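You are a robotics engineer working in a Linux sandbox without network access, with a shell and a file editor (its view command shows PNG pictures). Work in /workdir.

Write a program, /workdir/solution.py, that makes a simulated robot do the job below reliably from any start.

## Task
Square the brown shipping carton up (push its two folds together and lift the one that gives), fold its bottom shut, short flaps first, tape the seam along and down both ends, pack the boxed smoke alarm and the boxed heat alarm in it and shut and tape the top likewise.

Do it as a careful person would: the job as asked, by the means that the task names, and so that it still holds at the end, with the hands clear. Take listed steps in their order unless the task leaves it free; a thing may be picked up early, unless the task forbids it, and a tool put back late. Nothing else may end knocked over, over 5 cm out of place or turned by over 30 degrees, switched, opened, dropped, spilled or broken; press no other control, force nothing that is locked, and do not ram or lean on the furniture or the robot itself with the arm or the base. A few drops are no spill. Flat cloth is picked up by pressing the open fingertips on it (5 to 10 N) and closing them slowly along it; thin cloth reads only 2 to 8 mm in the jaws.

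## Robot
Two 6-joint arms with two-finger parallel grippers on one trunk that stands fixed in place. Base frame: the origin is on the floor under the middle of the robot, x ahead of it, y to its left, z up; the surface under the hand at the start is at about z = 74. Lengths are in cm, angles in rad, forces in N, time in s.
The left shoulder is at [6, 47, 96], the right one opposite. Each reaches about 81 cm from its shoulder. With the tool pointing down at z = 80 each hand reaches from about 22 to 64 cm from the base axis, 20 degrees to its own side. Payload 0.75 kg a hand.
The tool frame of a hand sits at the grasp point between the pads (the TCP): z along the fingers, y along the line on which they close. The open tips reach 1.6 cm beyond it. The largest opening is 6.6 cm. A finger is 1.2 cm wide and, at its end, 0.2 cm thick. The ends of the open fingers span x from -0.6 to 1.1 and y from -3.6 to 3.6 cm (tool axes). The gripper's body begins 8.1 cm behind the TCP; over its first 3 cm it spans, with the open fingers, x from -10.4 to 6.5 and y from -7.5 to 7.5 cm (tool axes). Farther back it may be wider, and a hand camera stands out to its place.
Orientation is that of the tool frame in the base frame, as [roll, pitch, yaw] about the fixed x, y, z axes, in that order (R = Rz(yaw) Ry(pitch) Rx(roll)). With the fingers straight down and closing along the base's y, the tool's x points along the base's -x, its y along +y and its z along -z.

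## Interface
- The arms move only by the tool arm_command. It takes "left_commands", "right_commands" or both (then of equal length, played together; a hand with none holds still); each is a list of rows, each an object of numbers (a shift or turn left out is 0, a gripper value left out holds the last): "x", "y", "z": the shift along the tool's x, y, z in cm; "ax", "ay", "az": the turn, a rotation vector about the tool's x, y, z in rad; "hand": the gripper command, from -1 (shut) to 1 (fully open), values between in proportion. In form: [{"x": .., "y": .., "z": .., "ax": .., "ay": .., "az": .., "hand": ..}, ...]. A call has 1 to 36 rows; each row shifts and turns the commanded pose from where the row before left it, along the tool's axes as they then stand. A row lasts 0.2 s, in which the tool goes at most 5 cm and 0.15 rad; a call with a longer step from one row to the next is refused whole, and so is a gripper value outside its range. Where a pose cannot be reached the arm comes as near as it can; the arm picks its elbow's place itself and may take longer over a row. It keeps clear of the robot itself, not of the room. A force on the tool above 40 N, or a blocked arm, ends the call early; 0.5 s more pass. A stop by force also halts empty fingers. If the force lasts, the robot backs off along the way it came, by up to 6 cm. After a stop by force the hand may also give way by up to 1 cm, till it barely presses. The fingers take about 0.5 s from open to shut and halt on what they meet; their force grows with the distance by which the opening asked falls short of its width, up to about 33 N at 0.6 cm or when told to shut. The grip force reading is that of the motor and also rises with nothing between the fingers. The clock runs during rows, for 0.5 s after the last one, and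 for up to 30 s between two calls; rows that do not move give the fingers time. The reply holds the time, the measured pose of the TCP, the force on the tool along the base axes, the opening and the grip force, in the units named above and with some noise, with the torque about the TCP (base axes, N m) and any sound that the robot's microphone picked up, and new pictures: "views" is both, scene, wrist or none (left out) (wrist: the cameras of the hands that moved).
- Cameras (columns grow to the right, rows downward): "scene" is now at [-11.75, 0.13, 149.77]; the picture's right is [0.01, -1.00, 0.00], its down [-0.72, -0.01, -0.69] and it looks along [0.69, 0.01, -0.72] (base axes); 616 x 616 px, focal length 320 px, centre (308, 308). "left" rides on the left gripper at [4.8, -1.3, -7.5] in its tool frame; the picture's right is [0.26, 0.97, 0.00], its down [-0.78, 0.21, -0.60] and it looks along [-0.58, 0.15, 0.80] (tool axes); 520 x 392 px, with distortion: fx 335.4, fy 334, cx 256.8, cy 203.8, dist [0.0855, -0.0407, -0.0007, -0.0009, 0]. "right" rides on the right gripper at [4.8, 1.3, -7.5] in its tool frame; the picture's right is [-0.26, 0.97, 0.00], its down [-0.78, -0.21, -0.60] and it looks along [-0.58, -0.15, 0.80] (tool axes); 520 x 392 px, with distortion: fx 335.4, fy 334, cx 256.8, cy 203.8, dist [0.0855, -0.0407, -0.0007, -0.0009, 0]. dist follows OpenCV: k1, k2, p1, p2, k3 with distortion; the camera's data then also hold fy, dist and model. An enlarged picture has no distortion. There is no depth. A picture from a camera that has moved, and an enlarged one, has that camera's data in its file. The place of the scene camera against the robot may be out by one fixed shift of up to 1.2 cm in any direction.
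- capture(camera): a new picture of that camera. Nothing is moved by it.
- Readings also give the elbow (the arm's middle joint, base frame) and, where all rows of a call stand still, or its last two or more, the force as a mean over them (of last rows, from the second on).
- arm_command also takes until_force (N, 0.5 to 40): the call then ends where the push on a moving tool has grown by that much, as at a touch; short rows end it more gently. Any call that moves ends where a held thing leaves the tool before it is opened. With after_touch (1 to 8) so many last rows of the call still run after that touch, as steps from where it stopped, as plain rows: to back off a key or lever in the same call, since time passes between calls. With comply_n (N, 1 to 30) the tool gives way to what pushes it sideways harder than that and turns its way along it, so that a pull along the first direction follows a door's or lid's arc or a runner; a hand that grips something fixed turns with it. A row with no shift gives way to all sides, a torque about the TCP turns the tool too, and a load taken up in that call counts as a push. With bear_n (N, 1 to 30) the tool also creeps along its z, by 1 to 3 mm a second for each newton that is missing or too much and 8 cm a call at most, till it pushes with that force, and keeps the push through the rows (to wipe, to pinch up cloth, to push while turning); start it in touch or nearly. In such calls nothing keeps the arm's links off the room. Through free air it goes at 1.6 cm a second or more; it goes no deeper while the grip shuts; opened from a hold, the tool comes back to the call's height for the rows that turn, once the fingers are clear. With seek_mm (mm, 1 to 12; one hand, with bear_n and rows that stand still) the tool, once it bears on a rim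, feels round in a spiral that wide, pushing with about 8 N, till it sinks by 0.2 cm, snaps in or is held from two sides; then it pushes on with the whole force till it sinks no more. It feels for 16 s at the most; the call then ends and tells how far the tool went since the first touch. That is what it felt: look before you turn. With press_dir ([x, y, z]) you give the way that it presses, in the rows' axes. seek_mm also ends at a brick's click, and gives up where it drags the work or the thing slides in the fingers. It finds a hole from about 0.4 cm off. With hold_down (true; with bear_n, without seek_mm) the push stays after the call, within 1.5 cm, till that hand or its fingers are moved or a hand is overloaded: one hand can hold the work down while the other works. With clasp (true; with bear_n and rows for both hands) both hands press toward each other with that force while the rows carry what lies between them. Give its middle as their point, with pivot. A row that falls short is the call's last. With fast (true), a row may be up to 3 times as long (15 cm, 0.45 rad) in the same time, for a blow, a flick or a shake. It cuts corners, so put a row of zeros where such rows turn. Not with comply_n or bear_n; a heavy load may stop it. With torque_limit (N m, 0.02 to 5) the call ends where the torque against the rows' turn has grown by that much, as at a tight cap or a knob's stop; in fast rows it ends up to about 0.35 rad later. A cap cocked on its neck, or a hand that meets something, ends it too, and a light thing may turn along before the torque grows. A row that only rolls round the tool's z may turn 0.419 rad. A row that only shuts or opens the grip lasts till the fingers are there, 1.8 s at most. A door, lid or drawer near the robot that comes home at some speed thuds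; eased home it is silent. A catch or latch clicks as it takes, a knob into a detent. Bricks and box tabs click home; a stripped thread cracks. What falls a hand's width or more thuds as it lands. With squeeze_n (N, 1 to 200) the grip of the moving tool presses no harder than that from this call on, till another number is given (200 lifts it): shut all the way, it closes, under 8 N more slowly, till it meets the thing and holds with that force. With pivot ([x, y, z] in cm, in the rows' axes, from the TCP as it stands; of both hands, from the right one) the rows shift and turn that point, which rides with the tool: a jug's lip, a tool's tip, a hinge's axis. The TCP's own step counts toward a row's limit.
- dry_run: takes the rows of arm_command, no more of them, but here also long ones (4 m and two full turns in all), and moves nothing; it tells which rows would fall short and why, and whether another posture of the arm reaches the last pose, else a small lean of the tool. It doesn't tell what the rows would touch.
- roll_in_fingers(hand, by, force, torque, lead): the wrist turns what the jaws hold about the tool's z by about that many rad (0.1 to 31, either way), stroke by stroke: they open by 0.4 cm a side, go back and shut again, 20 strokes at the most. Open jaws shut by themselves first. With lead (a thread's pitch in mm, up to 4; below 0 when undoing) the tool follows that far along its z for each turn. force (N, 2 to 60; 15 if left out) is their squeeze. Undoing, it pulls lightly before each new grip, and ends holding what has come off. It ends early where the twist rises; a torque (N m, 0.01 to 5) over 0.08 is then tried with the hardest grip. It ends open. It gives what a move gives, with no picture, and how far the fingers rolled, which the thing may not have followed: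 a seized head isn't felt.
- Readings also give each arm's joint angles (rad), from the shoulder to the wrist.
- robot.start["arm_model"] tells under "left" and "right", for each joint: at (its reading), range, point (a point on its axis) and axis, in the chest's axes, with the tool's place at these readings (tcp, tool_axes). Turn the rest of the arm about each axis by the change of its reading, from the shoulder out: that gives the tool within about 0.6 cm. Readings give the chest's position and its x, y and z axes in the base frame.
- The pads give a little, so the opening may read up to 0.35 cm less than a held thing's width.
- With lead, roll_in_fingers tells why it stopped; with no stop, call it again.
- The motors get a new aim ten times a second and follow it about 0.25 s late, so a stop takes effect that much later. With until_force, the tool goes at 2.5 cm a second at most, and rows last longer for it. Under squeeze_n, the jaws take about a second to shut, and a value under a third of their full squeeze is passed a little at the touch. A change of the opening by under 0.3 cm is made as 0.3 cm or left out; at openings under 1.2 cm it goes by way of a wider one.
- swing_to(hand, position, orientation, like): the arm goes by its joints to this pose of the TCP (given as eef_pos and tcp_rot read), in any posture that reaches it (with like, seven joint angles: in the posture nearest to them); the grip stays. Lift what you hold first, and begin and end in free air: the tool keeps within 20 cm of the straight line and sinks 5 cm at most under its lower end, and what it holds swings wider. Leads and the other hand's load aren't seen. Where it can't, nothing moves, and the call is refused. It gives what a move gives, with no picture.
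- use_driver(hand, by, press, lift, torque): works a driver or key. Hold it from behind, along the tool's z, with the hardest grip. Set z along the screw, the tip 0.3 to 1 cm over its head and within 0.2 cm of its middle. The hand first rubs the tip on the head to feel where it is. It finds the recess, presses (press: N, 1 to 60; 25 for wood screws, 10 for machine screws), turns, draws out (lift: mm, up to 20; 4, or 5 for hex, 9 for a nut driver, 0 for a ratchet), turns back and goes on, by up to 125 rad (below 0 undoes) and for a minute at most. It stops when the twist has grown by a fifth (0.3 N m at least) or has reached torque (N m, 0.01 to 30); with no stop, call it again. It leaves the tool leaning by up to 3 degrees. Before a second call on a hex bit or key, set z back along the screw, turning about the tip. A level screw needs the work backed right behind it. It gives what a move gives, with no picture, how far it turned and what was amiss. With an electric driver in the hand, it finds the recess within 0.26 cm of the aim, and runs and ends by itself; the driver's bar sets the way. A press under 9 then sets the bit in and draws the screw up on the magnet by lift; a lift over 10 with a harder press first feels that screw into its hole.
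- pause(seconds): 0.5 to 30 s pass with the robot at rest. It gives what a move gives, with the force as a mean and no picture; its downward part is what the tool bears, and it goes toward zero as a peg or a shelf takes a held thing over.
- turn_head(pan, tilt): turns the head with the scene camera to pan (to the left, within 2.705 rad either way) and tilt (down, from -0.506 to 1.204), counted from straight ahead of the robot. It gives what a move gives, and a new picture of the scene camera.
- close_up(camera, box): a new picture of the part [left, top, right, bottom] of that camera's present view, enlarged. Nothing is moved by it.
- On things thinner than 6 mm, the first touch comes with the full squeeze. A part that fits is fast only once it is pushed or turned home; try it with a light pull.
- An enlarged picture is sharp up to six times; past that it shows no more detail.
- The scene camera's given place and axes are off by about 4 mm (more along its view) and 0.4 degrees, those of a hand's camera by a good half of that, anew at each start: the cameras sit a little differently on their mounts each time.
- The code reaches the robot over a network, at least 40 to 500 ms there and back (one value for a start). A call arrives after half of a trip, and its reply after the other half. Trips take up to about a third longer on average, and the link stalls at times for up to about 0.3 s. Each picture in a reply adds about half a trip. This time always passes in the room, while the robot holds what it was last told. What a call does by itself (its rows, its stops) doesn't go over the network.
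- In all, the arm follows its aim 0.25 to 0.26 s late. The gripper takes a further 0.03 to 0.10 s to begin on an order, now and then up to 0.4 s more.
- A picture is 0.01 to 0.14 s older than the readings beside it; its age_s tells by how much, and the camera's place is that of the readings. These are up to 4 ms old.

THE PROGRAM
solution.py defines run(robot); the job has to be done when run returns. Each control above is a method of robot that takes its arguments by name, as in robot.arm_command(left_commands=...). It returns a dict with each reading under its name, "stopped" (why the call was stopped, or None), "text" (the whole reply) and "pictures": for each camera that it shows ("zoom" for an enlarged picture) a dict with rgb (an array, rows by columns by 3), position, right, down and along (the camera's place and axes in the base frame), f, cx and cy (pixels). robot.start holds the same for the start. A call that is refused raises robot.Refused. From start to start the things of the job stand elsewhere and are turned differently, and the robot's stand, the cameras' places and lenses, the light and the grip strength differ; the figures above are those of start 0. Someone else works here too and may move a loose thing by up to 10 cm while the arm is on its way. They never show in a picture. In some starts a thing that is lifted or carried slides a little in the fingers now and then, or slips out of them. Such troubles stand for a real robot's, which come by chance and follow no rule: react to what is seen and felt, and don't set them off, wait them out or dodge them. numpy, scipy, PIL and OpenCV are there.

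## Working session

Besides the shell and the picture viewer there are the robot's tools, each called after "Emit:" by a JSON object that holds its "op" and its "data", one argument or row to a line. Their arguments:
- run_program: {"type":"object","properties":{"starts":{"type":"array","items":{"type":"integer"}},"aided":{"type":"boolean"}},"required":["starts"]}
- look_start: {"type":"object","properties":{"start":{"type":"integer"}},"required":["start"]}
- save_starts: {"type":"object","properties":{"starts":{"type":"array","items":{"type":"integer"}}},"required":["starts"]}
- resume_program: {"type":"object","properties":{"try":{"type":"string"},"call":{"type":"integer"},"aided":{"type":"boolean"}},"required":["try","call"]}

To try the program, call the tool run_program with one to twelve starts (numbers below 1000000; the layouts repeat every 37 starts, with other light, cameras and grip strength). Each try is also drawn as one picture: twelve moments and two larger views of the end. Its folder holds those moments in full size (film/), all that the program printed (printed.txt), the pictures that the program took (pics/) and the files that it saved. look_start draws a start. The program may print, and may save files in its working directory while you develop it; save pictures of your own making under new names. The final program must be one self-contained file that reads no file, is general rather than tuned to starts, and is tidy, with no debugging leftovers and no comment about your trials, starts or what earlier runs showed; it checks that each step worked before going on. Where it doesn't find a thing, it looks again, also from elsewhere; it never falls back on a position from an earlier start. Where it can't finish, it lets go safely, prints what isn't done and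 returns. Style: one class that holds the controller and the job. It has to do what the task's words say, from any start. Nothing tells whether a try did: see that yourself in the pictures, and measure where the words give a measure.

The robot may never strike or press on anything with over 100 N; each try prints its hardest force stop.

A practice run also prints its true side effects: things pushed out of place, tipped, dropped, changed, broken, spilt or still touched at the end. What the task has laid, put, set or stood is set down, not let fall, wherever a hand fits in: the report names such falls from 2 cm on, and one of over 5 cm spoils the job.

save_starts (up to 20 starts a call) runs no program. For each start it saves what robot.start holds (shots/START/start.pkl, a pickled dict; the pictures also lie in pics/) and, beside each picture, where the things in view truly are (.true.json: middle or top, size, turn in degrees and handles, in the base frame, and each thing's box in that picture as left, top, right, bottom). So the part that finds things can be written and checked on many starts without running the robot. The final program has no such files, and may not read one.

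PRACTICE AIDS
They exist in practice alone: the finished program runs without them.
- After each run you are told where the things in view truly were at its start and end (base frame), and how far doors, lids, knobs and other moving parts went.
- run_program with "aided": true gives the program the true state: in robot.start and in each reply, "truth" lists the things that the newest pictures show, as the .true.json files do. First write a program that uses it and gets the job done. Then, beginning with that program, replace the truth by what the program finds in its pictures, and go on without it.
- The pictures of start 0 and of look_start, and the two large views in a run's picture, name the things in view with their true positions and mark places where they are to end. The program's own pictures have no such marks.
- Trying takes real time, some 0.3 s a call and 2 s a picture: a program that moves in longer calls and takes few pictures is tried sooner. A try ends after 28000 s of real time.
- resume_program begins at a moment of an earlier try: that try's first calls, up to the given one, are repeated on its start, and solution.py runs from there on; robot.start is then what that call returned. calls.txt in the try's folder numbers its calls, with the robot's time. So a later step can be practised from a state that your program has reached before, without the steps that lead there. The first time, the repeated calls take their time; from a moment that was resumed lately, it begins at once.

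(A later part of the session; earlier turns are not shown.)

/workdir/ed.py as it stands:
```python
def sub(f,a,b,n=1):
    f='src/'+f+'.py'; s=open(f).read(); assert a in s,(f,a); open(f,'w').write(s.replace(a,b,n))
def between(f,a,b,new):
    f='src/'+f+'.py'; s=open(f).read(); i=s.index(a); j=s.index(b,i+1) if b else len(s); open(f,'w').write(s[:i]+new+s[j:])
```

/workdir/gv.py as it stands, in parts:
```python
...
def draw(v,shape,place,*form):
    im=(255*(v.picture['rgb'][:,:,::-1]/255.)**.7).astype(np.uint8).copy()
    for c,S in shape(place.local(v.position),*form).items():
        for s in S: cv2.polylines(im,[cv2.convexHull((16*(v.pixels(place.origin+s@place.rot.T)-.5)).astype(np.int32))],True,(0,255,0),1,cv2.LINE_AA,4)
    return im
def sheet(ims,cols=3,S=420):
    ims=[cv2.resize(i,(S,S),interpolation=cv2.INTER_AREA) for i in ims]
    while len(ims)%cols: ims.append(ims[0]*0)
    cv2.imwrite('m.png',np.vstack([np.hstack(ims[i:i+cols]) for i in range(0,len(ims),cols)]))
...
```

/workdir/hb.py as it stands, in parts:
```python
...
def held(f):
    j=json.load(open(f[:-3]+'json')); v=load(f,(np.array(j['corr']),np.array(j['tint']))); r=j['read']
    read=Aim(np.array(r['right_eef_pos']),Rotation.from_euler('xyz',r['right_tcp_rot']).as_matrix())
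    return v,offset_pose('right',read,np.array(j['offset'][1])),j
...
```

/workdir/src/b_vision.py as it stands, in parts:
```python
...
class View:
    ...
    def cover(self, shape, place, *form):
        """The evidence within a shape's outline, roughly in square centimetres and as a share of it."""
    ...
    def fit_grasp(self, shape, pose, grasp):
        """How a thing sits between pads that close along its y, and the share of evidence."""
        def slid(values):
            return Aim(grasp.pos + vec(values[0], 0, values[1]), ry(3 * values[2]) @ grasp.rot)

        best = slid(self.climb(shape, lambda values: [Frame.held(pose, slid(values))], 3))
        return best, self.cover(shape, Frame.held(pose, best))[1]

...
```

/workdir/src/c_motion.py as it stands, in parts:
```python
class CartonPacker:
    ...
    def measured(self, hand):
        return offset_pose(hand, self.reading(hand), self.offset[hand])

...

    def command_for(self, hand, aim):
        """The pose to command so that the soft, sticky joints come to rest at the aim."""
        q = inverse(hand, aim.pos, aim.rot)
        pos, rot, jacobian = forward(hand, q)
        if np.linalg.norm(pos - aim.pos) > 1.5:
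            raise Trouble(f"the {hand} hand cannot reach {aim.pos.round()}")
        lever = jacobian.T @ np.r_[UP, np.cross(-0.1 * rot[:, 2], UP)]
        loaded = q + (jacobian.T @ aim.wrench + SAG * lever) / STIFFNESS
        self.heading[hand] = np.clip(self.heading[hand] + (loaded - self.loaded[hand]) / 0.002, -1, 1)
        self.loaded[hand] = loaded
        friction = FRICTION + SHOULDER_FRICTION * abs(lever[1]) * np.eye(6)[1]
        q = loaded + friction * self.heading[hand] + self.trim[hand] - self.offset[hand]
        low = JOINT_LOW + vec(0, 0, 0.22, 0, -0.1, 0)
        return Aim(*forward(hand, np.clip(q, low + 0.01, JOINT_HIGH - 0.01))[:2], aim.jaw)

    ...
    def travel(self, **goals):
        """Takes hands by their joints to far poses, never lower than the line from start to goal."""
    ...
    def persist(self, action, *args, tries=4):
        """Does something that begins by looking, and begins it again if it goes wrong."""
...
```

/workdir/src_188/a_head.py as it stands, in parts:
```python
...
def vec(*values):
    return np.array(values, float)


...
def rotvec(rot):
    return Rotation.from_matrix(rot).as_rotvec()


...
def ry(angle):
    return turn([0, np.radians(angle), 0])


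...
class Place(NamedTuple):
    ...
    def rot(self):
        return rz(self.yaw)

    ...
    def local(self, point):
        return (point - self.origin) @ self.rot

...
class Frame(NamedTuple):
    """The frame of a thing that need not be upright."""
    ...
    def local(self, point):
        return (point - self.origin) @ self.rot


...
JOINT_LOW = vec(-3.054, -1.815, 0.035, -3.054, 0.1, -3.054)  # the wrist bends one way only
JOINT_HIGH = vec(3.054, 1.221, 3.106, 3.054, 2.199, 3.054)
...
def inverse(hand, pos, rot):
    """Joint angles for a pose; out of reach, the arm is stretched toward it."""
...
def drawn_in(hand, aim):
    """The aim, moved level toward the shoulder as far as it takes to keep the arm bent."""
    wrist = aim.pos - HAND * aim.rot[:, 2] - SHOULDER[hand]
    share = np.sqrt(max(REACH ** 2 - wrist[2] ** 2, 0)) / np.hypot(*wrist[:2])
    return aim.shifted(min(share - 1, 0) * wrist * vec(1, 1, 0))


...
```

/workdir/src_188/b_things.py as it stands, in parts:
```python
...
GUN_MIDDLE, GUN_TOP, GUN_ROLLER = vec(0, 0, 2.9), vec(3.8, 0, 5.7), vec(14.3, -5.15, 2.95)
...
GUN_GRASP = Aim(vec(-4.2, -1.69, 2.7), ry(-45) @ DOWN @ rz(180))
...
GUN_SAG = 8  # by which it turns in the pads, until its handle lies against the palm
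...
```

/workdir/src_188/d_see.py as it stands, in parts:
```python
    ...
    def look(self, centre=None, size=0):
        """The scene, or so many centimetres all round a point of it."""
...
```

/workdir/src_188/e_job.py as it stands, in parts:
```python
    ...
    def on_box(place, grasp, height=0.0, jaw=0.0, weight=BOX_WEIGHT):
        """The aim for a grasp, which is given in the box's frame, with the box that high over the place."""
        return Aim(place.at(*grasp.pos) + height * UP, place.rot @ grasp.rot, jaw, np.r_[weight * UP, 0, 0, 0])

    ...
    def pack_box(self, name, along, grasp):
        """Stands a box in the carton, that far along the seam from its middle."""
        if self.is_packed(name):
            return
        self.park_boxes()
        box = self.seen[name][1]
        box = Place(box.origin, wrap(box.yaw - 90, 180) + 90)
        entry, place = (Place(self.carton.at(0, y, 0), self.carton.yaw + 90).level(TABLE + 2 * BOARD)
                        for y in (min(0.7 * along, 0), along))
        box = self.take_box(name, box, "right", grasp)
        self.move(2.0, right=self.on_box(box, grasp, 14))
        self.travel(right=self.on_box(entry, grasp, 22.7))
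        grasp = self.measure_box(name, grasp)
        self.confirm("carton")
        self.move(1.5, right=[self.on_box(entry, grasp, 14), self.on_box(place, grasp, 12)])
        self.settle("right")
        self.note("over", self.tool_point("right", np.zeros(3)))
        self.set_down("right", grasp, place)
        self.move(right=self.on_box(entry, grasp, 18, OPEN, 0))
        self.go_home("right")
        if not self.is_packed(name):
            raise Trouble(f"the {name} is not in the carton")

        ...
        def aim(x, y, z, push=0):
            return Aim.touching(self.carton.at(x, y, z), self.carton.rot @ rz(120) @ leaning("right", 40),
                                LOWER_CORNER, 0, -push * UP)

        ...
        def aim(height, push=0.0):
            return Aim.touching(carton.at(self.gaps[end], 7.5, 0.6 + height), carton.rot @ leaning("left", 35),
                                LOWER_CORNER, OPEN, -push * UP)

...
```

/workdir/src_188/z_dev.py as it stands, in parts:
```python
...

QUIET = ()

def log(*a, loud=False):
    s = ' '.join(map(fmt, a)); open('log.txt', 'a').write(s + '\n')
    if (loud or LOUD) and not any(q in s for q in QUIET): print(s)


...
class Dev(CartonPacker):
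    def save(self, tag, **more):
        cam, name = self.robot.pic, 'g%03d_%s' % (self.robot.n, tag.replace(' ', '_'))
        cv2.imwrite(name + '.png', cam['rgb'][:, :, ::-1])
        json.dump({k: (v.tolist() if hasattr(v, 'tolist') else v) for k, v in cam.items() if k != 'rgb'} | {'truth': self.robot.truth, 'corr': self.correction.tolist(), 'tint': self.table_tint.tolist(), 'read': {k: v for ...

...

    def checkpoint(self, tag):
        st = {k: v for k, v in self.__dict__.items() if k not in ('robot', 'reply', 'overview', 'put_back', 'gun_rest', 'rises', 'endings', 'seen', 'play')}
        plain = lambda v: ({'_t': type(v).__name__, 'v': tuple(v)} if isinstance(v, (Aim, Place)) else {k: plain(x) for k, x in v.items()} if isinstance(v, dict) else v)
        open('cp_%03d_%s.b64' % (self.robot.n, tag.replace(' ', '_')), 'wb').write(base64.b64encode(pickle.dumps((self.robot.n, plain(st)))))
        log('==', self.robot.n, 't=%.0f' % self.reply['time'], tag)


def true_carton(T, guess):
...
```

```bash
cd /workdir && grep -n "^GUN_" src/b_things.py; cat > hg.py <<'E'
from hb import *
import glob,sys
np.set_printoptions(precision=2,suppress=True)
ims=[]
for f in sorted(glob.glob('runs/189_start209/g*_gun_held.png')):
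    v,pose,j=held(f); g=GUN_GRASP._replace(rot=ry(-GUN_SAG)@GUN_GRASP.rot)
    b,s=v.fit_grasp(gun_shape,pose,g); out=[]
    for sag in (0,3,6,9,12):
        g2=GUN_GRASP._replace(rot=ry(-sag)@GUN_GRASP.rot); b2,s2=v.fit_grasp(gun_shape,pose,g2)
        out.append('%.1f/%.2f/%.1f'%(np.degrees(rotvec(b2.rot@GUN_GRASP.rot.T))[1],b2.pos[2],v.cover(gun_shape,Frame.held(pose,b2))[0]))
    t=[t for t in j['truth'] if 'gun' in t['name']][0]
    print(f[-18:],'%.1f'%v.cover(gun_shape,Frame.held(pose,b))[0],out,t['centre'],t.get('handles'),t.get('tilt'),pose.pos, Frame.held(pose,b).origin+Frame.held(pose,b).rot@GUN_ROLLER)
    ims.append(draw(v,gun_shape,Frame.held(pose,b)))
sheet(ims,3,480)
E
python3 hg.py; sed -n 135,215p runs/189_start209/log.txt | cut -c1-200
```

```text
24:GUN_MIDDLE, GUN_TOP, GUN_ROLLER = vec(0, 0, 2.9), vec(3.8, 0, 5.7), vec(14.3, -5.15, 2.95)
28:GUN_TIP, GUN_SPAN = 15.3, 28.3  # its x, and its distance from where the end of the handle is gripped
29:GUN_BODY = vec(19, 12.6, 6)  # all but its handle
30:GUN_GIVE = 0.2  # cm by which the roller yields to each newton, unseen by the joints
31:GUN_DRIFT = 0.018  # cm by which it strays sideways for each centimetre along the seam
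32:GUN_GRASP = Aim(vec(-4.2, -1.69, 2.7), ry(-45) @ DOWN @ rz(180))
33:GUN_LANE = Place(vec(42, -43, TABLE), 22)  # free table beside the carton, where the gun can do no harm if it falls
34:GUN_SAG = 8  # by which it turns in the pads, until its handle lies against the palm
/g235_gun_held.png 100.6 ['-7.7/2.41/100.6', '-7.6/2.42/100.5', '-7.4/2.42/100.6', '-7.7/2.41/100.7', '-7.6/2.41/100.6'] [42.2, -43.4, 101.4] [[41.0, -42.3, 110.8]] 90 [ 40.88 -41.7  106.39] [ 37.82 -39.94  86.98]
/g297_gun_held.png 99.8 ['-7.6/2.42/99.6', '-7.6/2.41/99.8', '-7.6/2.41/99.7', '-7.5/2.42/99.7', '-7.8/2.36/99.6'] [42.3, -43.1, 101.9] [[41.0, -42.2, 111.2]] 90 [ 40.9  -41.5  106.62] [ 37.85 -39.59  87.47]
/g361_gun_held.png 105.8 ['-11.4/2.99/106.1', '-11.4/2.98/106.1', '-11.5/2.99/106.0', '-11.1/3.02/105.9', '-11.1/3.04/105.9'] [43.0, -42.7, 101.8] [[41.4, -42.1, 111.2]] 93 [ 41.05 -41.7  106.61] [ 39.17 -38.59  87.5 ]
/g570_gun_held.png 102.5 ['-7.6/2.32/102.5', '-7.4/2.37/102.4', '-7.2/2.40/102.5', '-7.2/2.40/102.5', '-7.3/2.38/102.5'] [42.1, -44.0, 101.4] [[41.0, -42.8, 110.8]] 89 [ 40.88 -42.15 106.55] [ 37.73 -40.72  87.  ]
/g633_gun_held.png 102.0 ['-7.1/2.39/102.0', '-7.2/2.39/102.0', '-7.0/2.43/101.9', '-7.2/2.39/102.0', '-7.2/2.38/102.0'] [42.0, -43.5, 101.4] [[40.9, -42.4, 110.8]] 89 [ 40.8  -41.79 106.45] [ 37.61 -40.23  86.97]
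/g696_gun_held.png 106.0 ['-10.2/2.87/106.0', '-11.0/2.78/106.0', '-10.3/2.86/105.9', '-10.3/2.89/106.0', '-10.6/2.83/106.1'] [42.7, -42.8, 101.6] [[41.1, -42.2, 111.0]] 93 [ 40.89 -41.73 106.58] [ 38.78 -38.79  87.27]
229 still (46.8 -58.5 74.0|5) (46.9 -58.4 74.0|5) 101.28 101.83 0.92  
230 q arrival 0.11 [-0.08 -0.05 -0.05]  
235 gun held [-5.12 -1.69  2.39] [ 0.  -7.8  0. ] 0.46  
238 q arrival 0.05 [-0.    0.03  0.04]  
239 roll [-13.4  -4.7  -5. ] [0.38 0.42 0.07] rip 
240 roll [-13.   -1.5  -5. ] [ 0.14  0.77 -0.09] rip 
241 roll [-12.2   0.   -5. ] [ 0.05  0.4  -0.23]  
242 roll [-12.2   0.4  -5. ] [ 0.    0.44 -0.05]  
243 roll [-12.2   0.8  -5. ] [0.14 0.55 0.12]  
244 roll [-12.2   1.2  -5. ] [0.44 1.28 0.42]  
245 roll [-12.2   1.6  -5. ] [0.66 2.32 0.61]  
246 roll [-9.   1.6 -5. ] [ 0.1  -0.08 -0.02] snap, rip 
247 roll [-1.8  1.6 -5. ] [-0.04  0.29  0.04] rip, rip 
247 on top  
252 roll [10.2  1.6 35. ] [-0.09 -0.08 -0.13] rip, rip, rip, rip 
253 roll [12.   1.5 50. ] [-0.09 -0.32 -0.18] rip 
254 roll [12.8  1.5 56. ] [-0.41  1.28 -1.66]  
254 far edge  
255 roll [13.4 -1.6 65. ] [ 0.01 -0.86 -0.09] rip 
256 retry tape the tape broke  | (37.7 -14.8 88.9|49) wall 90 B 90 90 90 90 T 0 - 2 -1 gun x -0.9 tilt 90
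264 q arrival 0.33 [-0.28 -0.17 -0.05] snap rip, snap 
268 q down [75.93  0.27  3.48  4.1 ]  
269 q down [75.81  0.35  4.1   4.4 ]  
270 q down [75.55  0.28  2.97  3.7 ]  
271 q down [75.35  0.28  3.64  5.  ]  
272 q down [75.21  0.34  5.07  6.6 ]  
273 q down [75.22  0.54 10.04  8.8 ]  
277 seen carton (37.2 -14.2 94.8|49) 0.95 87.71  ERR -0.54 0.60 0.2 | (37.8 -14.8 88.9|49) wall 90 B 90 90 90 90 T - - 1 -
279 q arrival 0.37 [-0.25 -0.19 -0.2 ]  
282 still (37.2 -14.2 94.8|49) (37.2 -14.1 94.8|49) 513.53 514.38 0.80  
283 held shut [-0.08  7.71  0.5 ]  
284 seen carton (36.9 -14.5 94.8|50) 0.69 91.21  ERR -0.65 0.61 0.9 | (37.5 -15.1 88.9|49) wall 90 B 90 90 90 90 T 0 - 4 -2
286 seen tape gun (47.2 -58.5 74.0|4) 0.94  ERR -0.51 0.28 0.2
289 q arrival 0.37 [-0.06 -0.36  0.01]  
291 still (47.2 -58.5 74.0|4) (47.2 -58.4 74.0|4) 100.26 100.54 0.92  
292 q arrival 0.11 [ 0.06  0.06 -0.06]  
297 gun held [-4.86 -1.69  2.41] [ 0.   -7.68 -0.  ] 0.45  
300 q arrival 0.41 [-0.16  0.37  0.07]  
302 roll [-13.4  -4.7  -5. ] [0.16 0.39 0.01] rip 
303 roll [-13.   -1.5  -5. ] [ 0.07  0.75 -0.13]  
303 lane 0  
304 roll [-15.3  -1.5  -5. ] [-0.15  0.15 -0.07]  
305 q arrival 0.20 [-0.11  0.15 -0.07]  
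309 roll [-13.4  -4.7  -5. ] [0.24 0.87 0.15]  
310 roll [-12.5  -1.5  -5. ] [0.   0.96 0.07]  
310 lane 0.90  
311 roll [-14.6  -1.5  -5. ] [-0.2   0.06  0.09]  
312 q arrival 0.14 [ 0.04 -0.11  0.08]  
313 roll [-13.4  -4.7  -5. ] [0.36 1.15 0.25]  
314 roll [-12.2  -1.5  -5. ] [0.11 1.09 0.16]  
314 lane -0.90  
315 roll [-14.2  -1.5  -5. ] [-0.25  0.2   0.16]  
316 retry tape the tape did not stick to the first end wall  | (37.6 -15.1 88.9|49) wall 90 B 90 90 90 90 T 0 - 4 -2 gun x -3.3 tilt 84
324 q arrival 0.21 [-0.07 -0.2   0.01] snap 
328 q down [75.77  0.09 -1.16  3.3 ]  
329 q down [75.59  0.11  0.56  3.4 ]  
330 q down [75.39  0.11  1.41  2.  ]  
331 q down [75.2   0.12 -0.93  3.7 ]  
332 q down [75.08  0.2  -0.18  3.8 ]  
333 q down [75.01  0.32  4.18  4.4 ]  
334 q down [74.88  0.39  5.62  5.8 ]  
335 q down [74.67  0.38  3.93  7.7 ]  
336 q down [74.57  0.48  4.88  8.9 ]  
340 seen carton (37.1 -14.4 94.8|49) 0.95 93.66  ERR -0.59 0.61 0.2 | (37.7 -15.1 88.9|49) wall 90 B 90 90 90 90 T - - 2 -
342 q arrival 0.27 [-0.2  -0.06 -0.18]  
346 still (37.1 -14.4 94.8|49) (37.2 -14.5 94.8|49) 510.08 510.69 0.79  
347 held shut [0.07 7.65 0.48]  
348 seen carton (36.8 -14.8 94.8|50) 0.69 94.54  ERR -0.69 0.55 1.2 | (37.5 -15.3 88.9|49) wall 90 B 90 90 90 90 T 0 - 4 -2
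350 seen tape gun (48.6 -58.2 74.0|4) 0.93  ERR -0.48 0.35 0.3
353 q arrival 0.30 [-0.14 -0.26 -0.07]  
355 still (48.6 -58.2 74.0|4) (48.6 -58.2 74.0|4) 98.84 98.95 0.92  
356 q arrival 0.15 [0.14 0.03 0.02]  
361 gun held [-4.84 -1.69  3.02] [  0.   -11.18  -0.  ] 0.48  
364 q arrival 0.21 [0.   0.16 0.15]  
366 roll [-13.4  -4.7  -5. ] [ 0.07 -0.11  0.04] rip 
367 roll [-13.5  -1.5  -5. ] [-0.14  0.05 -0.17] rip 
368 roll [-13.5   0.   -5. ] [-0.14  0.06 -0.19] rip 
369 roll [-13.5   0.4  -5. ] [-0.1   0.08 -0.21]  
370 roll [-13.5   0.8  -5. ] [-0.07  0.19  0.02]  
371 roll [-13.5   1.2  -5. ] [0.34 0.89 0.3 ] rip 
372 roll [-13.5   1.6  -5. ] [0.77 3.82 0.42]  
```

```bash
cd /workdir && cat > st_gun.py <<'E'
import re,glob,numpy as np,os
rows=[]
for f in glob.glob('runs/*/log.txt'):
    run=int(f.split('/')[1].split('_')[0])
    if run<120: continue
    L=open(f).read().split('\n'); cur=None
    for l in L:
        m=re.match(r'(\d+) gun held \[\s*(\S+)\s+(\S+)\s+(\S+)\s*\] \[\s*(\S+)\s+(\S+)\s+(\S+)\s*\]',l)
        if m:
            cur=dict(f=f.split('/')[1],n=int(m[1]),x=float(m[2]),z=float(m[4]),sag=float(m[6]),out='?',wall=None); rows.append(cur); continue
        if cur is None: continue
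        m=re.match(r'\d+ roll \[\s*(\S+)\s+0\.\s+-5',l)
        if m and cur['wall'] is None: cur['wall']=float(m[1])
        if 'lane' in l: cur['lane']=1
        m=re.match(r'\d+ retry tape (.*?)  ',l)
        if m: cur['out']=m[1][:30]; cur=None; continue
        if re.match(r'\d+ taped',l): cur['out']='ok'
        if l.startswith('=='): cur=None
import collections
print(len(rows),collections.Counter(r['out'] for r in rows))
for key,edges in (('z',[1,2.2,2.4,2.6,2.8,3.0,3.2,3.5,5]),('sag',[-20,-11,-9,-7,-5,-3,0,10]),('x',[-7,-5.4,-5.1,-4.8,-4.5,-4.2,-2])):
    for a,b in zip(edges,edges[1:]):
        s=[r for r in rows if a<=r[key]<b and r['out']!='?']
        if s: print(key,a,b,len(s),'ok',sum(r['out']=='ok' for r in s),'lane',sum('lane' in r for r in s),'wall %.2f'%np.mean([r['wall'] for r in s if r['wall']] or [0]),dict(collections.Counter(r['out'][4:22] for r in s if r['out']!='ok')))
E
python3 st_gun.py
```

```text
403 Counter({'ok': 317, '?': 42, 'the tape gun has slid in the f': 11, 'the tape did not stick to the ': 8, 'the tape has a gap': 6, 'the roller left its track': 6, 'a thing slipped out of the fin': 5, 'the right hand ran into someth': 4, 'the tape has a gap or ends sho': 1, 'the tape gun was not found': 1, 'a pose was out of reach': 1, 'the tape broke': 1})
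z 2.2 2.4 9 ok 7 lane 0 wall -12.37 {'tape did not stick': 1, 'tape broke': 1}
z 2.4 2.6 55 ok 46 lane 4 wall -12.77 {'tape did not stick': 6, 'right hand ran int': 1, 'ing slipped out of': 1, 'tape gun has slid ': 1}
z 2.6 2.8 100 ok 91 lane 0 wall -12.91 {'roller left its tr': 1, 'tape gun was not f': 1, 'se was out of reac': 1, 'tape has a gap': 1, 'right hand ran int': 3, 'tape gun has slid ': 2}
z 2.8 3.0 116 ok 103 lane 0 wall -13.07 {'tape has a gap or ': 1, 'tape has a gap': 5, 'ing slipped out of': 3, 'tape gun has slid ': 4}
z 3.0 3.2 64 ok 59 lane 0 wall -13.03 {'ing slipped out of': 1, 'roller left its tr': 3, 'tape gun has slid ': 1}
z 3.2 3.5 15 ok 11 lane 0 wall -13.36 {'tape did not stick': 1, 'roller left its tr': 2, 'tape gun has slid ': 1}
z 3.5 5 2 ok 0 lane 0 wall 0.00 {'tape gun has slid ': 2}
sag -20 -11 6 ok 5 lane 0 wall -13.48 {'tape gun has slid ': 1}
sag -11 -9 35 ok 29 lane 0 wall -13.10 {'tape gun has slid ': 2, 'tape has a gap': 3, 'ing slipped out of': 1}
sag -9 -7 122 ok 103 lane 3 wall -12.93 {'tape did not stick': 7, 'roller left its tr': 1, 'tape gun was not f': 1, 'ing slipped out of': 2, 'se was out of reac': 1, 'tape broke': 1, 'right hand ran int': 4, 'tape gun has slid ': 2}
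sag -7 -5 40 ok 33 lane 1 wall -13.33 {'ing slipped out of': 2, 'tape did not stick': 1, 'tape has a gap': 1, 'tape gun has slid ': 3}
sag -5 -3 59 ok 51 lane 0 wall -12.84 {'tape has a gap or ': 1, 'tape has a gap': 2, 'roller left its tr': 3, 'tape gun has slid ': 2}
sag -3 0 91 ok 89 lane 0 wall -12.86 {'roller left its tr': 2}
sag 0 10 7 ok 7 lane 0 wall -13.07 {}
x -7 -5.4 10 ok 8 lane 0 wall -12.87 {'tape did not stick': 1, 'tape gun has slid ': 1}
x -5.4 -5.1 61 ok 48 lane 2 wall -12.75 {'tape did not stick': 5, 'roller left its tr': 2, 'tape has a gap': 4, 'ing slipped out of': 1, 'tape broke': 1}
x -5.1 -4.8 174 ok 160 lane 2 wall -13.03 {'ing slipped out of': 3, 'tape has a gap or ': 1, 'tape gun has slid ': 1, 'tape did not stick': 2, 'tape has a gap': 2, 'se was out of reac': 1, 'right hand ran int': 1, 'roller left its tr': 3}
x -4.8 -4.5 87 ok 83 lane 0 wall -13.04 {'right hand ran int': 3, 'ing slipped out of': 1}
x -4.5 -4.2 16 ok 14 lane 0 wall -12.75 {'tape gun was not f': 1, 'tape gun has slid ': 1}
x -4.2 -2 5 ok 4 lane 0 wall -12.88 {'roller left its tr': 1}
```

```bash
cd /workdir && cat >> st_gun.py <<'E'
print()
bad={r['f'] for r in rows if 'stick' in r['out'] or 'broke' in r['out'] or 'lane' in r}
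for f in sorted(bad): print(f,[(r['n'],r['x'],r['z'],r['sag'],r['wall'],r['out'][:22],r.get('lane',0)) for r in rows if r['f']==f])
E
python3 st_gun.py | sed -n '/^$/,$p'; grep -n "def calibrate" -A50 src/d_see.py; head -30 runs/189_start209/log.txt | cut -c1-200
```

```text
123_start37 [(204, -4.8, 3.25, -4.77, -14.0, 'ok', 0), (418, -5.06, 3.26, -5.6, -14.4, 'the tape did not stick', 0), (487, -4.95, 3.31, -5.8, -14.4, 'ok', 0)]
147_start98 [(236, -5.05, 2.54, -8.33, -12.4, 'ok', 0), (454, -5.66, 2.44, -8.89, -12.6, 'the tape did not stick', 0), (508, -5.23, 2.49, -7.37, -12.6, 'the tape did not stick', 0), (558, -5.37, 2.45, -8.1, -12.6, 'the tape did not stick', 0), (622, -5.21, 2.34, -7.97, -12.5, 'the tape did not stick', 0)]
169_start170 [(235, -5.52, 2.84, -9.58, None, '?', 1), (311, -5.4, 2.9, -4.66, None, '?', 1), (393, -5.64, 2.91, -4.26, -12.7, '?', 0), (474, -5.39, 3.15, -3.52, -13.0, 'ok', 0)]
172_start173 [(242, -4.85, 2.73, -8.98, -13.0, 'ok', 0), (461, -5.01, 2.55, -6.85, -12.7, 'ok', 1)]
189_start209 [(235, -5.12, 2.39, -7.8, -12.2, 'the tape broke', 0), (297, -4.86, 2.41, -7.68, None, 'the tape did not stick', 1), (361, -4.84, 3.02, -11.18, -13.5, 'ok', 0), (570, -5.24, 2.42, -7.17, None, 'the tape did not stick', 1), (633, -5.18, 2.42, -7.03, None, 'the tape did not stick', 1), (696, -5.04, 2.84, -10.54, -13.2, 'ok', 0)]
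57:    def calibrate(self):
58-        """Learns the table's colour, how the camera sits and how far the joints stand from what they read."""
59-        self.face()
60-        tint = self.overview.sample(self.overview.tint, cuboid(range(28, 54), range(-70, 10), [TABLE]))
61-        tint = tint[tint[:, 2] > 0.6 * np.percentile(tint[:, 2], 60)]
62-        self.table_tint = np.median(tint[tint[:, 1] < np.percentile(tint[:, 1], 20) + 0.03], axis=0)
63-
64-        def misses(values):
65-            self.correction = values[:6] * CAMERA_PLAY
66-            self.offset = dict(zip(SIDE, values[6:].reshape(2, 6) * JOINT_PLAY))
67-            for hand, reading, view, pixel in sightings:
68-                view.correct(self.correction)
69-                pose = offset_pose(hand, reading, self.offset[hand])
70-                tip = pose.pos + pose.rot @ SEEN_TIP
71-                yield (view.pixels(tip) - pixel) / view.scale(tip)
72-
73-        def errors(values):
74-            spreads = np.ravel(list(misses(values))) / 0.12
75-            return np.r_[spreads / (1 + spreads ** 2 / 4) ** 0.25, values]
76-
77-        sightings = []
78-        for _ in range(3):
79-            self.offset = {hand: np.zeros(6) for hand in SIDE}
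80-            sightings += self.sight_fingertips()
81-            for limit in (1.0, 0.5, 0.5):
82-                values = least_squares(errors, np.zeros(18)).x
83-                sightings = [seen for seen, miss in zip(sightings, list(misses(values))) if np.hypot(*miss) < limit]
84-            self.note("calibrated", len(sightings), self.correction * np.repeat([1, 57.3], 3), *[57.3 * o for o in self.offset.values()], np.std(list(misses(values))))
85-            if all(sum(seen[0] == hand for seen in sightings) >= 7 for hand in SIDE):
86-                self.overview = None
87-                return
88-        raise Trouble("the fingertips were not seen clearly")
89-
90-    def find(self, name, shape, spots, yaws, forms=((),), guess=None):
91-        """Looks for a thing where it is expected, then all over, then with the head turned; gives place and form."""
92-        for gaze in ((), (), (0.35, 0.95), (-0.45, 0.95)):
93-            if gaze:
94-                self.face(*gaze)
95-            guess = guess or self.look().search(shape, spots, yaws, forms)
96-            *found, share = self.look_at(shape, *guess).fit(shape, *guess) if guess else [0]
97-            if gaze:
98-                self.face()
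99-            self.note("seen", name, *found[:1], share, *found[1:])
100-            if share > 0.3 and found[0].distance(guess[0]) < 5:
101-                self.seen[name] = (lambda eye: shape(eye, *found[1:])), found[0]
102-                return found
103-            guess = None
104-        raise Trouble(f"the {name} was not found")
105-
106-    def confirm(self, name):
107-        """Checks that a thing is where it was found, as far as the hands next to it let that be seen."""
== 0 t=0 0 getting ready
6 tip left [ 28.03  21.95 102.01] [-0.49 -0.25] 0.36  
6 tip right [ 28.04 -38.07 102.03] [-0.25 -0.62] 0.96  
8 tip left [25.92  6.05 93.97] [-0.36  0.14] 0.93  
8 tip right [ 25.91 -22.01  94.02] [-0.14 -0.64] 0.94  
10 tip left [33.96  4.06 95.8 ] [-0.13 -0.07] 0.94  
10 tip right [ 34.   -20.1   95.85] [-0.07 -0.78] 0.96  
12 tip left [36.2  -1.96 92.06] [-0.23  1.24] 0.97  
12 tip right [ 36.15 -14.04  92.  ] [ 0.05 -1.1 ] 0.93  
14 tip left [38.16  0.01 94.06] [-0.16  1.56] 0.97  
14 tip right [ 38.14 -16.02  94.09] [ 0.16 -1.25] 0.97  
16 tip left [25.99 -2.08 98.1 ] [-0.5   2.28] 0.98  
16 tip right [ 26.08 -13.91  98.12] [ 0.05 -1.32] 0.98  
18 tip left [ 26.12  17.96 102.22] [3.42 0.66] 0.47  
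18 tip right [ 26.02 -34.02 102.01] [ 0.22 -1.43] 0.94  
20 tip left [38.03 19.95 92.05] [ 2.58 -3.4 ] 0.65  
20 tip right [ 38.03 -35.96  91.88] [ 0.12 -1.64] 0.91  
22 tip left [36.12 21.94 94.17] [-0.49  0.99] 0.57  
22 tip right [ 36.16 -38.07  94.11] [ 0.12 -1.24] 0.93  
24 tip left [ 26.03  21.86 102.21] [-0.62 -0.12] 0.38  
24 tip right [ 26.12 -38.08 102.11] [-0.12 -0.74] 0.93  
25 calibrated 15 [-0.26 -0.08  0.47  0.26  0.15 -0.3 ] [-1.53  0.24  0.53  4.13 -0.1  -0.  ] [-0.44 -0.28 -0.28  2.17  1.03  0.  ] 0.11  
27 tip left [ 28.09  21.91 101.96] [-0.75 -0.25] 0.37  
27 tip right [ 28.14 -38.13 101.89] [ 0.12 -0.25] 0.95  
29 tip left [25.88  5.94 93.87] [-0.43  0.36] 0.94  
29 tip right [ 26.08 -22.02  94.  ] [-0.   -0.36] 0.91  
31 tip left [33.98  4.02 95.73] [-0.13  0.13] 0.95  
31 tip right [ 34.03 -20.07  95.8 ] [ 0.07 -0.39] 0.97  
33 tip left [36.2  -2.06 92.03] [-0.23  1.56] 0.97  
33 tip right [ 36.18 -14.14  92.01] [ 0.14 -0.83] 0.94  
```

```bash
cd /workdir && python3 - <<'E'
from ed import *
sub('e_job','self.travel(right=self.on_box(entry, grasp, 22.7))','self.travel(right=drawn_in("right", self.on_box(entry, grasp, 22.7)))')
sub('z_dev','''    def checkpoint(self, tag):''','''    def command_for(self, hand, aim):
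        out = super().command_for(hand, aim)
        q = inverse(hand, aim.pos, aim.rot); low = JOINT_LOW + vec(0, 0, 0.22, 0, -0.1, 0)
        m = np.r_[q - low, JOINT_HIGH - q]; m[2] -= 0.15
        if m.min() < 0.03:
            who = '/'.join(f.name for f in traceback.extract_stack()[-8:-1] if f.name not in ('play', 'move', 'move_both', '<listcomp>', 'persist', '<lambda>', 'run', '<module>'))
            key = who, hand, int(m.argmin())
            if m.min() < CLIPS.get(key, 1) - 0.03: CLIPS[key] = m.min(); log('  CLIP', self.robot.n, who, hand, int(m.argmin()), m.min(), aim.pos)
        return out

    def checkpoint(self, tag):''')
sub('z_dev','QUIET = ()','QUIET, CLIPS = (), {}')
E
cat build.py; cat x23.py | head -30; ls runs/189_start209 | grep cp_
```

```text
import sys,glob,re
# build.py final | build.py [first last] [cp=run:call] [truth=0] [notes=a,b] [x=file]
parts=''.join(open(f).read() for f in sorted(glob.glob('src/[a-f]_*.py')))
a=sys.argv[1:]
if a==['final']:
    parts=re.sub(r'\n *self\.(note|checkpoint)\(.*','',parts)
    open('solution.py','w').write(parts.rstrip()+'\n'); sys.exit()
o=dict(x.split('=') for x in a if '=' in x); n=[int(x) for x in a if '=' not in x]
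cfg=''
if n: cfg+='FIRST,LAST=%d,%d\n'%tuple(n)
if 'cp' in o:
    r,c=o['cp'].split(':'); f=glob.glob('runs/%s*/cp_%03d_*'%(r,int(c)))[0]; print(f); cfg+='STATE=%r\n'%open(f).read()
if 'loud' in o: cfg+='LOUD=True\n'
if 'notes' in o: cfg+='NOTES=%r\n'%[x for x in o['notes'].split(',') if x]
open('solution.py','w').write(parts+open('src/z_dev.py').read().replace('#CONFIG',cfg)+(open(o['x']).read() if 'x' in o else ''))
def gun_now(job):
    job.look(); job.look(vec(45,-45,80), 40); job.save('now')
    t = job.robot.T.get('red tape gun')
    return '(%.0f %.0f %.0f|%s t%s)' % (*t['centre'], t['yaw'], t.get('tilt')) if t else 'unseen'

def custom(job):
    job.robot.n = 439
    job.astray.add('tape gun')
    job.carton = Place(vec(37.5,-14.5,86.4),49)
    for h in SIDE: job.restart_from(h, job.reading(h)); job.jaw[h] = None; job.adrift.add(h)
    job.clear_hands()
    log('start', gun_now(job), loud=True)
    job.persist(job.tidy_gun, tries=1)
    log('end', gun_now(job), 'home', job.gun_home, loud=True)
cp_000_0_getting_ready.b64
cp_048_1_setting_the_boxes_aside.b64
cp_098_2_squaring_the_carton_up.b64
cp_155_3_standing_the_carton_bottom_up.b64
cp_169_4_folding_the_bottom_shut.b64
cp_203_5_taping_the_bottom.b64
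cp_409_6_turning_the_carton_over.b64
cp_433_7_packing_the_alarms.b64
cp_507_8_folding_the_top_shut.b64
cp_537_9_taping_the_top.b64
cp_742_100_end.b64
```

```bash
cd /workdir && cat > x24.py <<'E'

def where(job):
    job.look(job.carton.origin, 30)
    t = job.robot.T.get('red tape gun')
    try: K = true_carton(job.robot.T, job.carton)
    except Exception: return ''
    c, h = K.local(np.array(t['centre'])), K.local(np.array(t['handles'][0]))
    F = Frame.held(job.measured('right'), job.gun_grasp)
    return 'true c %s h %s tilt %s yaw %s | model roller %s mid %s' % (c, h, t.get('tilt'), t.get('yaw'), K.local(F.origin + F.rot @ GUN_ROLLER), K.local(F.origin + F.rot @ GUN_MIDDLE))

def custom(job):
    roll = job.roll
    def logged(*legs, **kw):
        try: return roll(*legs, **kw)
        finally:
            if legs[-1][2] == -5: log('   ', where(job)); job.save('roll')
    job.roll = logged
    job.persist(job.tape, 'top', tries=3)
E
python3 build.py notes=x cp=189_start209:537 x=x24.py
```

```text
runs/189_start209/cp_537_9_taping_the_top.b64
```

Emit:
{"op": "resume_program", "data": {
  "try": "189_start209",
  "call": 537,
  "aided": true
}}

```text
start 209: the program ran to its end; ended at 1479 s after 263 calls; force stops 0; side effects: none; picture: runs/190_start209/film.png
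truly, at the start (base frame, cm): brown shipping carton middle [38.5, -12.2, 74.2], turned -91.0 degrees; boxed smoke alarm middle [37.6, 9.0, 79.2], turned -17.0 degrees; brown shipping carton inside top [32.8, -12.1, 82.8], turned -91.0 degrees; boxed heat alarm middle [60.8, 3.9, 79.2], turned 156.0 degrees; brown shipping carton front bottom flap middle [27.9, -12.1, 74.2], turned to 0.0 degrees (shut 90.0, open 0.0); brown shipping carton left bottom flap middle [28.3, -8.6, 74.9], turned to 0.0 degrees (shut 90.0, open 0.0); brown shipping carton left wall middle [38.5, -8.7, 74.9], turned to 2.0 degrees (shut 90.0, open 0.0); brown shipping carton back bottom flap middle [27.7, -29.1, 75.2], turned to 0.0 degrees (shut 90.0, open 0.0); brown shipping carton back wall middle [38.3, -29.2, 75.2], turned to 178.0 degrees (shut 90.0, open 0.0); brown shipping carton left top flap middle [48.8, -8.8, 74.9], turned to 0.0 degrees (shut 90.0, open 0.0); brown shipping carton front top flap middle [49.1, -12.3, 74.2], turned to 0.0 degrees (shut 90.0, open 0.0); brown shipping carton back top flap middle [48.9, -29.3, 75.2], turned to 0.0 degrees (shut 90.0, open 0.0)
truly, at the end (base frame, cm): brown shipping carton middle [43.7, -8.6, 80.5], turned -42.0 degrees; boxed smoke alarm middle [41.7, -18.2, 79.9], turned -41.0 degrees; brown shipping carton inside top [37.9, -15.0, 74.8], turned -42.0 degrees; boxed heat alarm middle [33.9, -10.7, 79.9], turned 138.0 degrees; brown shipping carton back top flap middle [35.1, -18.3, 86.8], turned to 90.0 degrees (shut 90.0, open 0.0); brown shipping carton right top flap middle [43.8, -20.3, 86.4], turned to 89.8 degrees (shut 90.0, open 0.0); brown shipping carton back wall middle [32.2, -21.5, 80.5], turned to 90.2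 degrees (shut 90.0, open 0.0); brown shipping carton front top flap middle [40.8, -11.8, 86.8], turned to 90.0 degrees (shut 90.0, open 0.0); brown shipping carton right wall middle [47.0, -23.2, 80.5], turned to 89.8 degrees (shut 90.0, open 0.0); brown shipping carton left top flap middle [32.1, -9.8, 86.4], turned to 89.8 degrees (shut 90.0, open 0.0); red tape gun middle [48.2, -58.7, 76.9], turned 4.0 degrees
truly, parts that move: brown shipping carton front bottom flap turns from 90 (shut) to 0 (open) degrees: 0 at the start, -5.7 to 90.3 on the way, 90 at the end; brown shipping carton left bottom flap turns from 90 (shut) to 0 (open) degrees: 0 at the start, 0 to 102.1 on the way, 89.7 at the end; brown shipping carton left wall turns from 90 (shut) to 0 (open) degrees: 2 at the start, 2 to 135 on the way, 89.8 at the end; brown shipping carton back bottom flap turns from 90 (shut) to 0 (open) degrees: 0 at the start, -5.7 to 90.3 on the way, 90 at the end; brown shipping carton back wall turns from 90 (shut) to 0 (open) degrees: 178 at the start, 45 to 178 on the way, 90.2 at the end; brown shipping carton left top flap turns from 90 (shut) to 0 (open) degrees: 0 at the start, 0 to 97.9 on the way, 89.8 at the end; brown shipping carton front top flap turns from 90 (shut) to 0 (open) degrees: 0 at the start, -8.2 to 90.3 on the way, 90 at the end; brown shipping carton back top flap turns from 90 (shut) to 0 (open) degrees: 0 at the start, -9.4 to 90.3 on the way, 90 at the end
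602 retry tape the tape broke  | (37.9 -14.7 80.5|48) wall 90 B 90 - 90 90 T 90 90 90 90 gun x -1.2 tilt 93
656 lane 0  
664 lane 0.90  
672 lane -0.90  
675 retry tape the tape did not stick to the first end wall  | (37.9 -14.9 80.5|48) wall 90 B 90 - 90 90 T 90 90 90 90 gun x -3.4 tilt 85
  HEARD 683 heard: thud
707 fallen tape gun 2 (48.0 -52.7 74.0|17) 0.69 0.24  
729 fallen tape gun 1 (45.3 -48.7 74.0|46) 0.71 0.95
```

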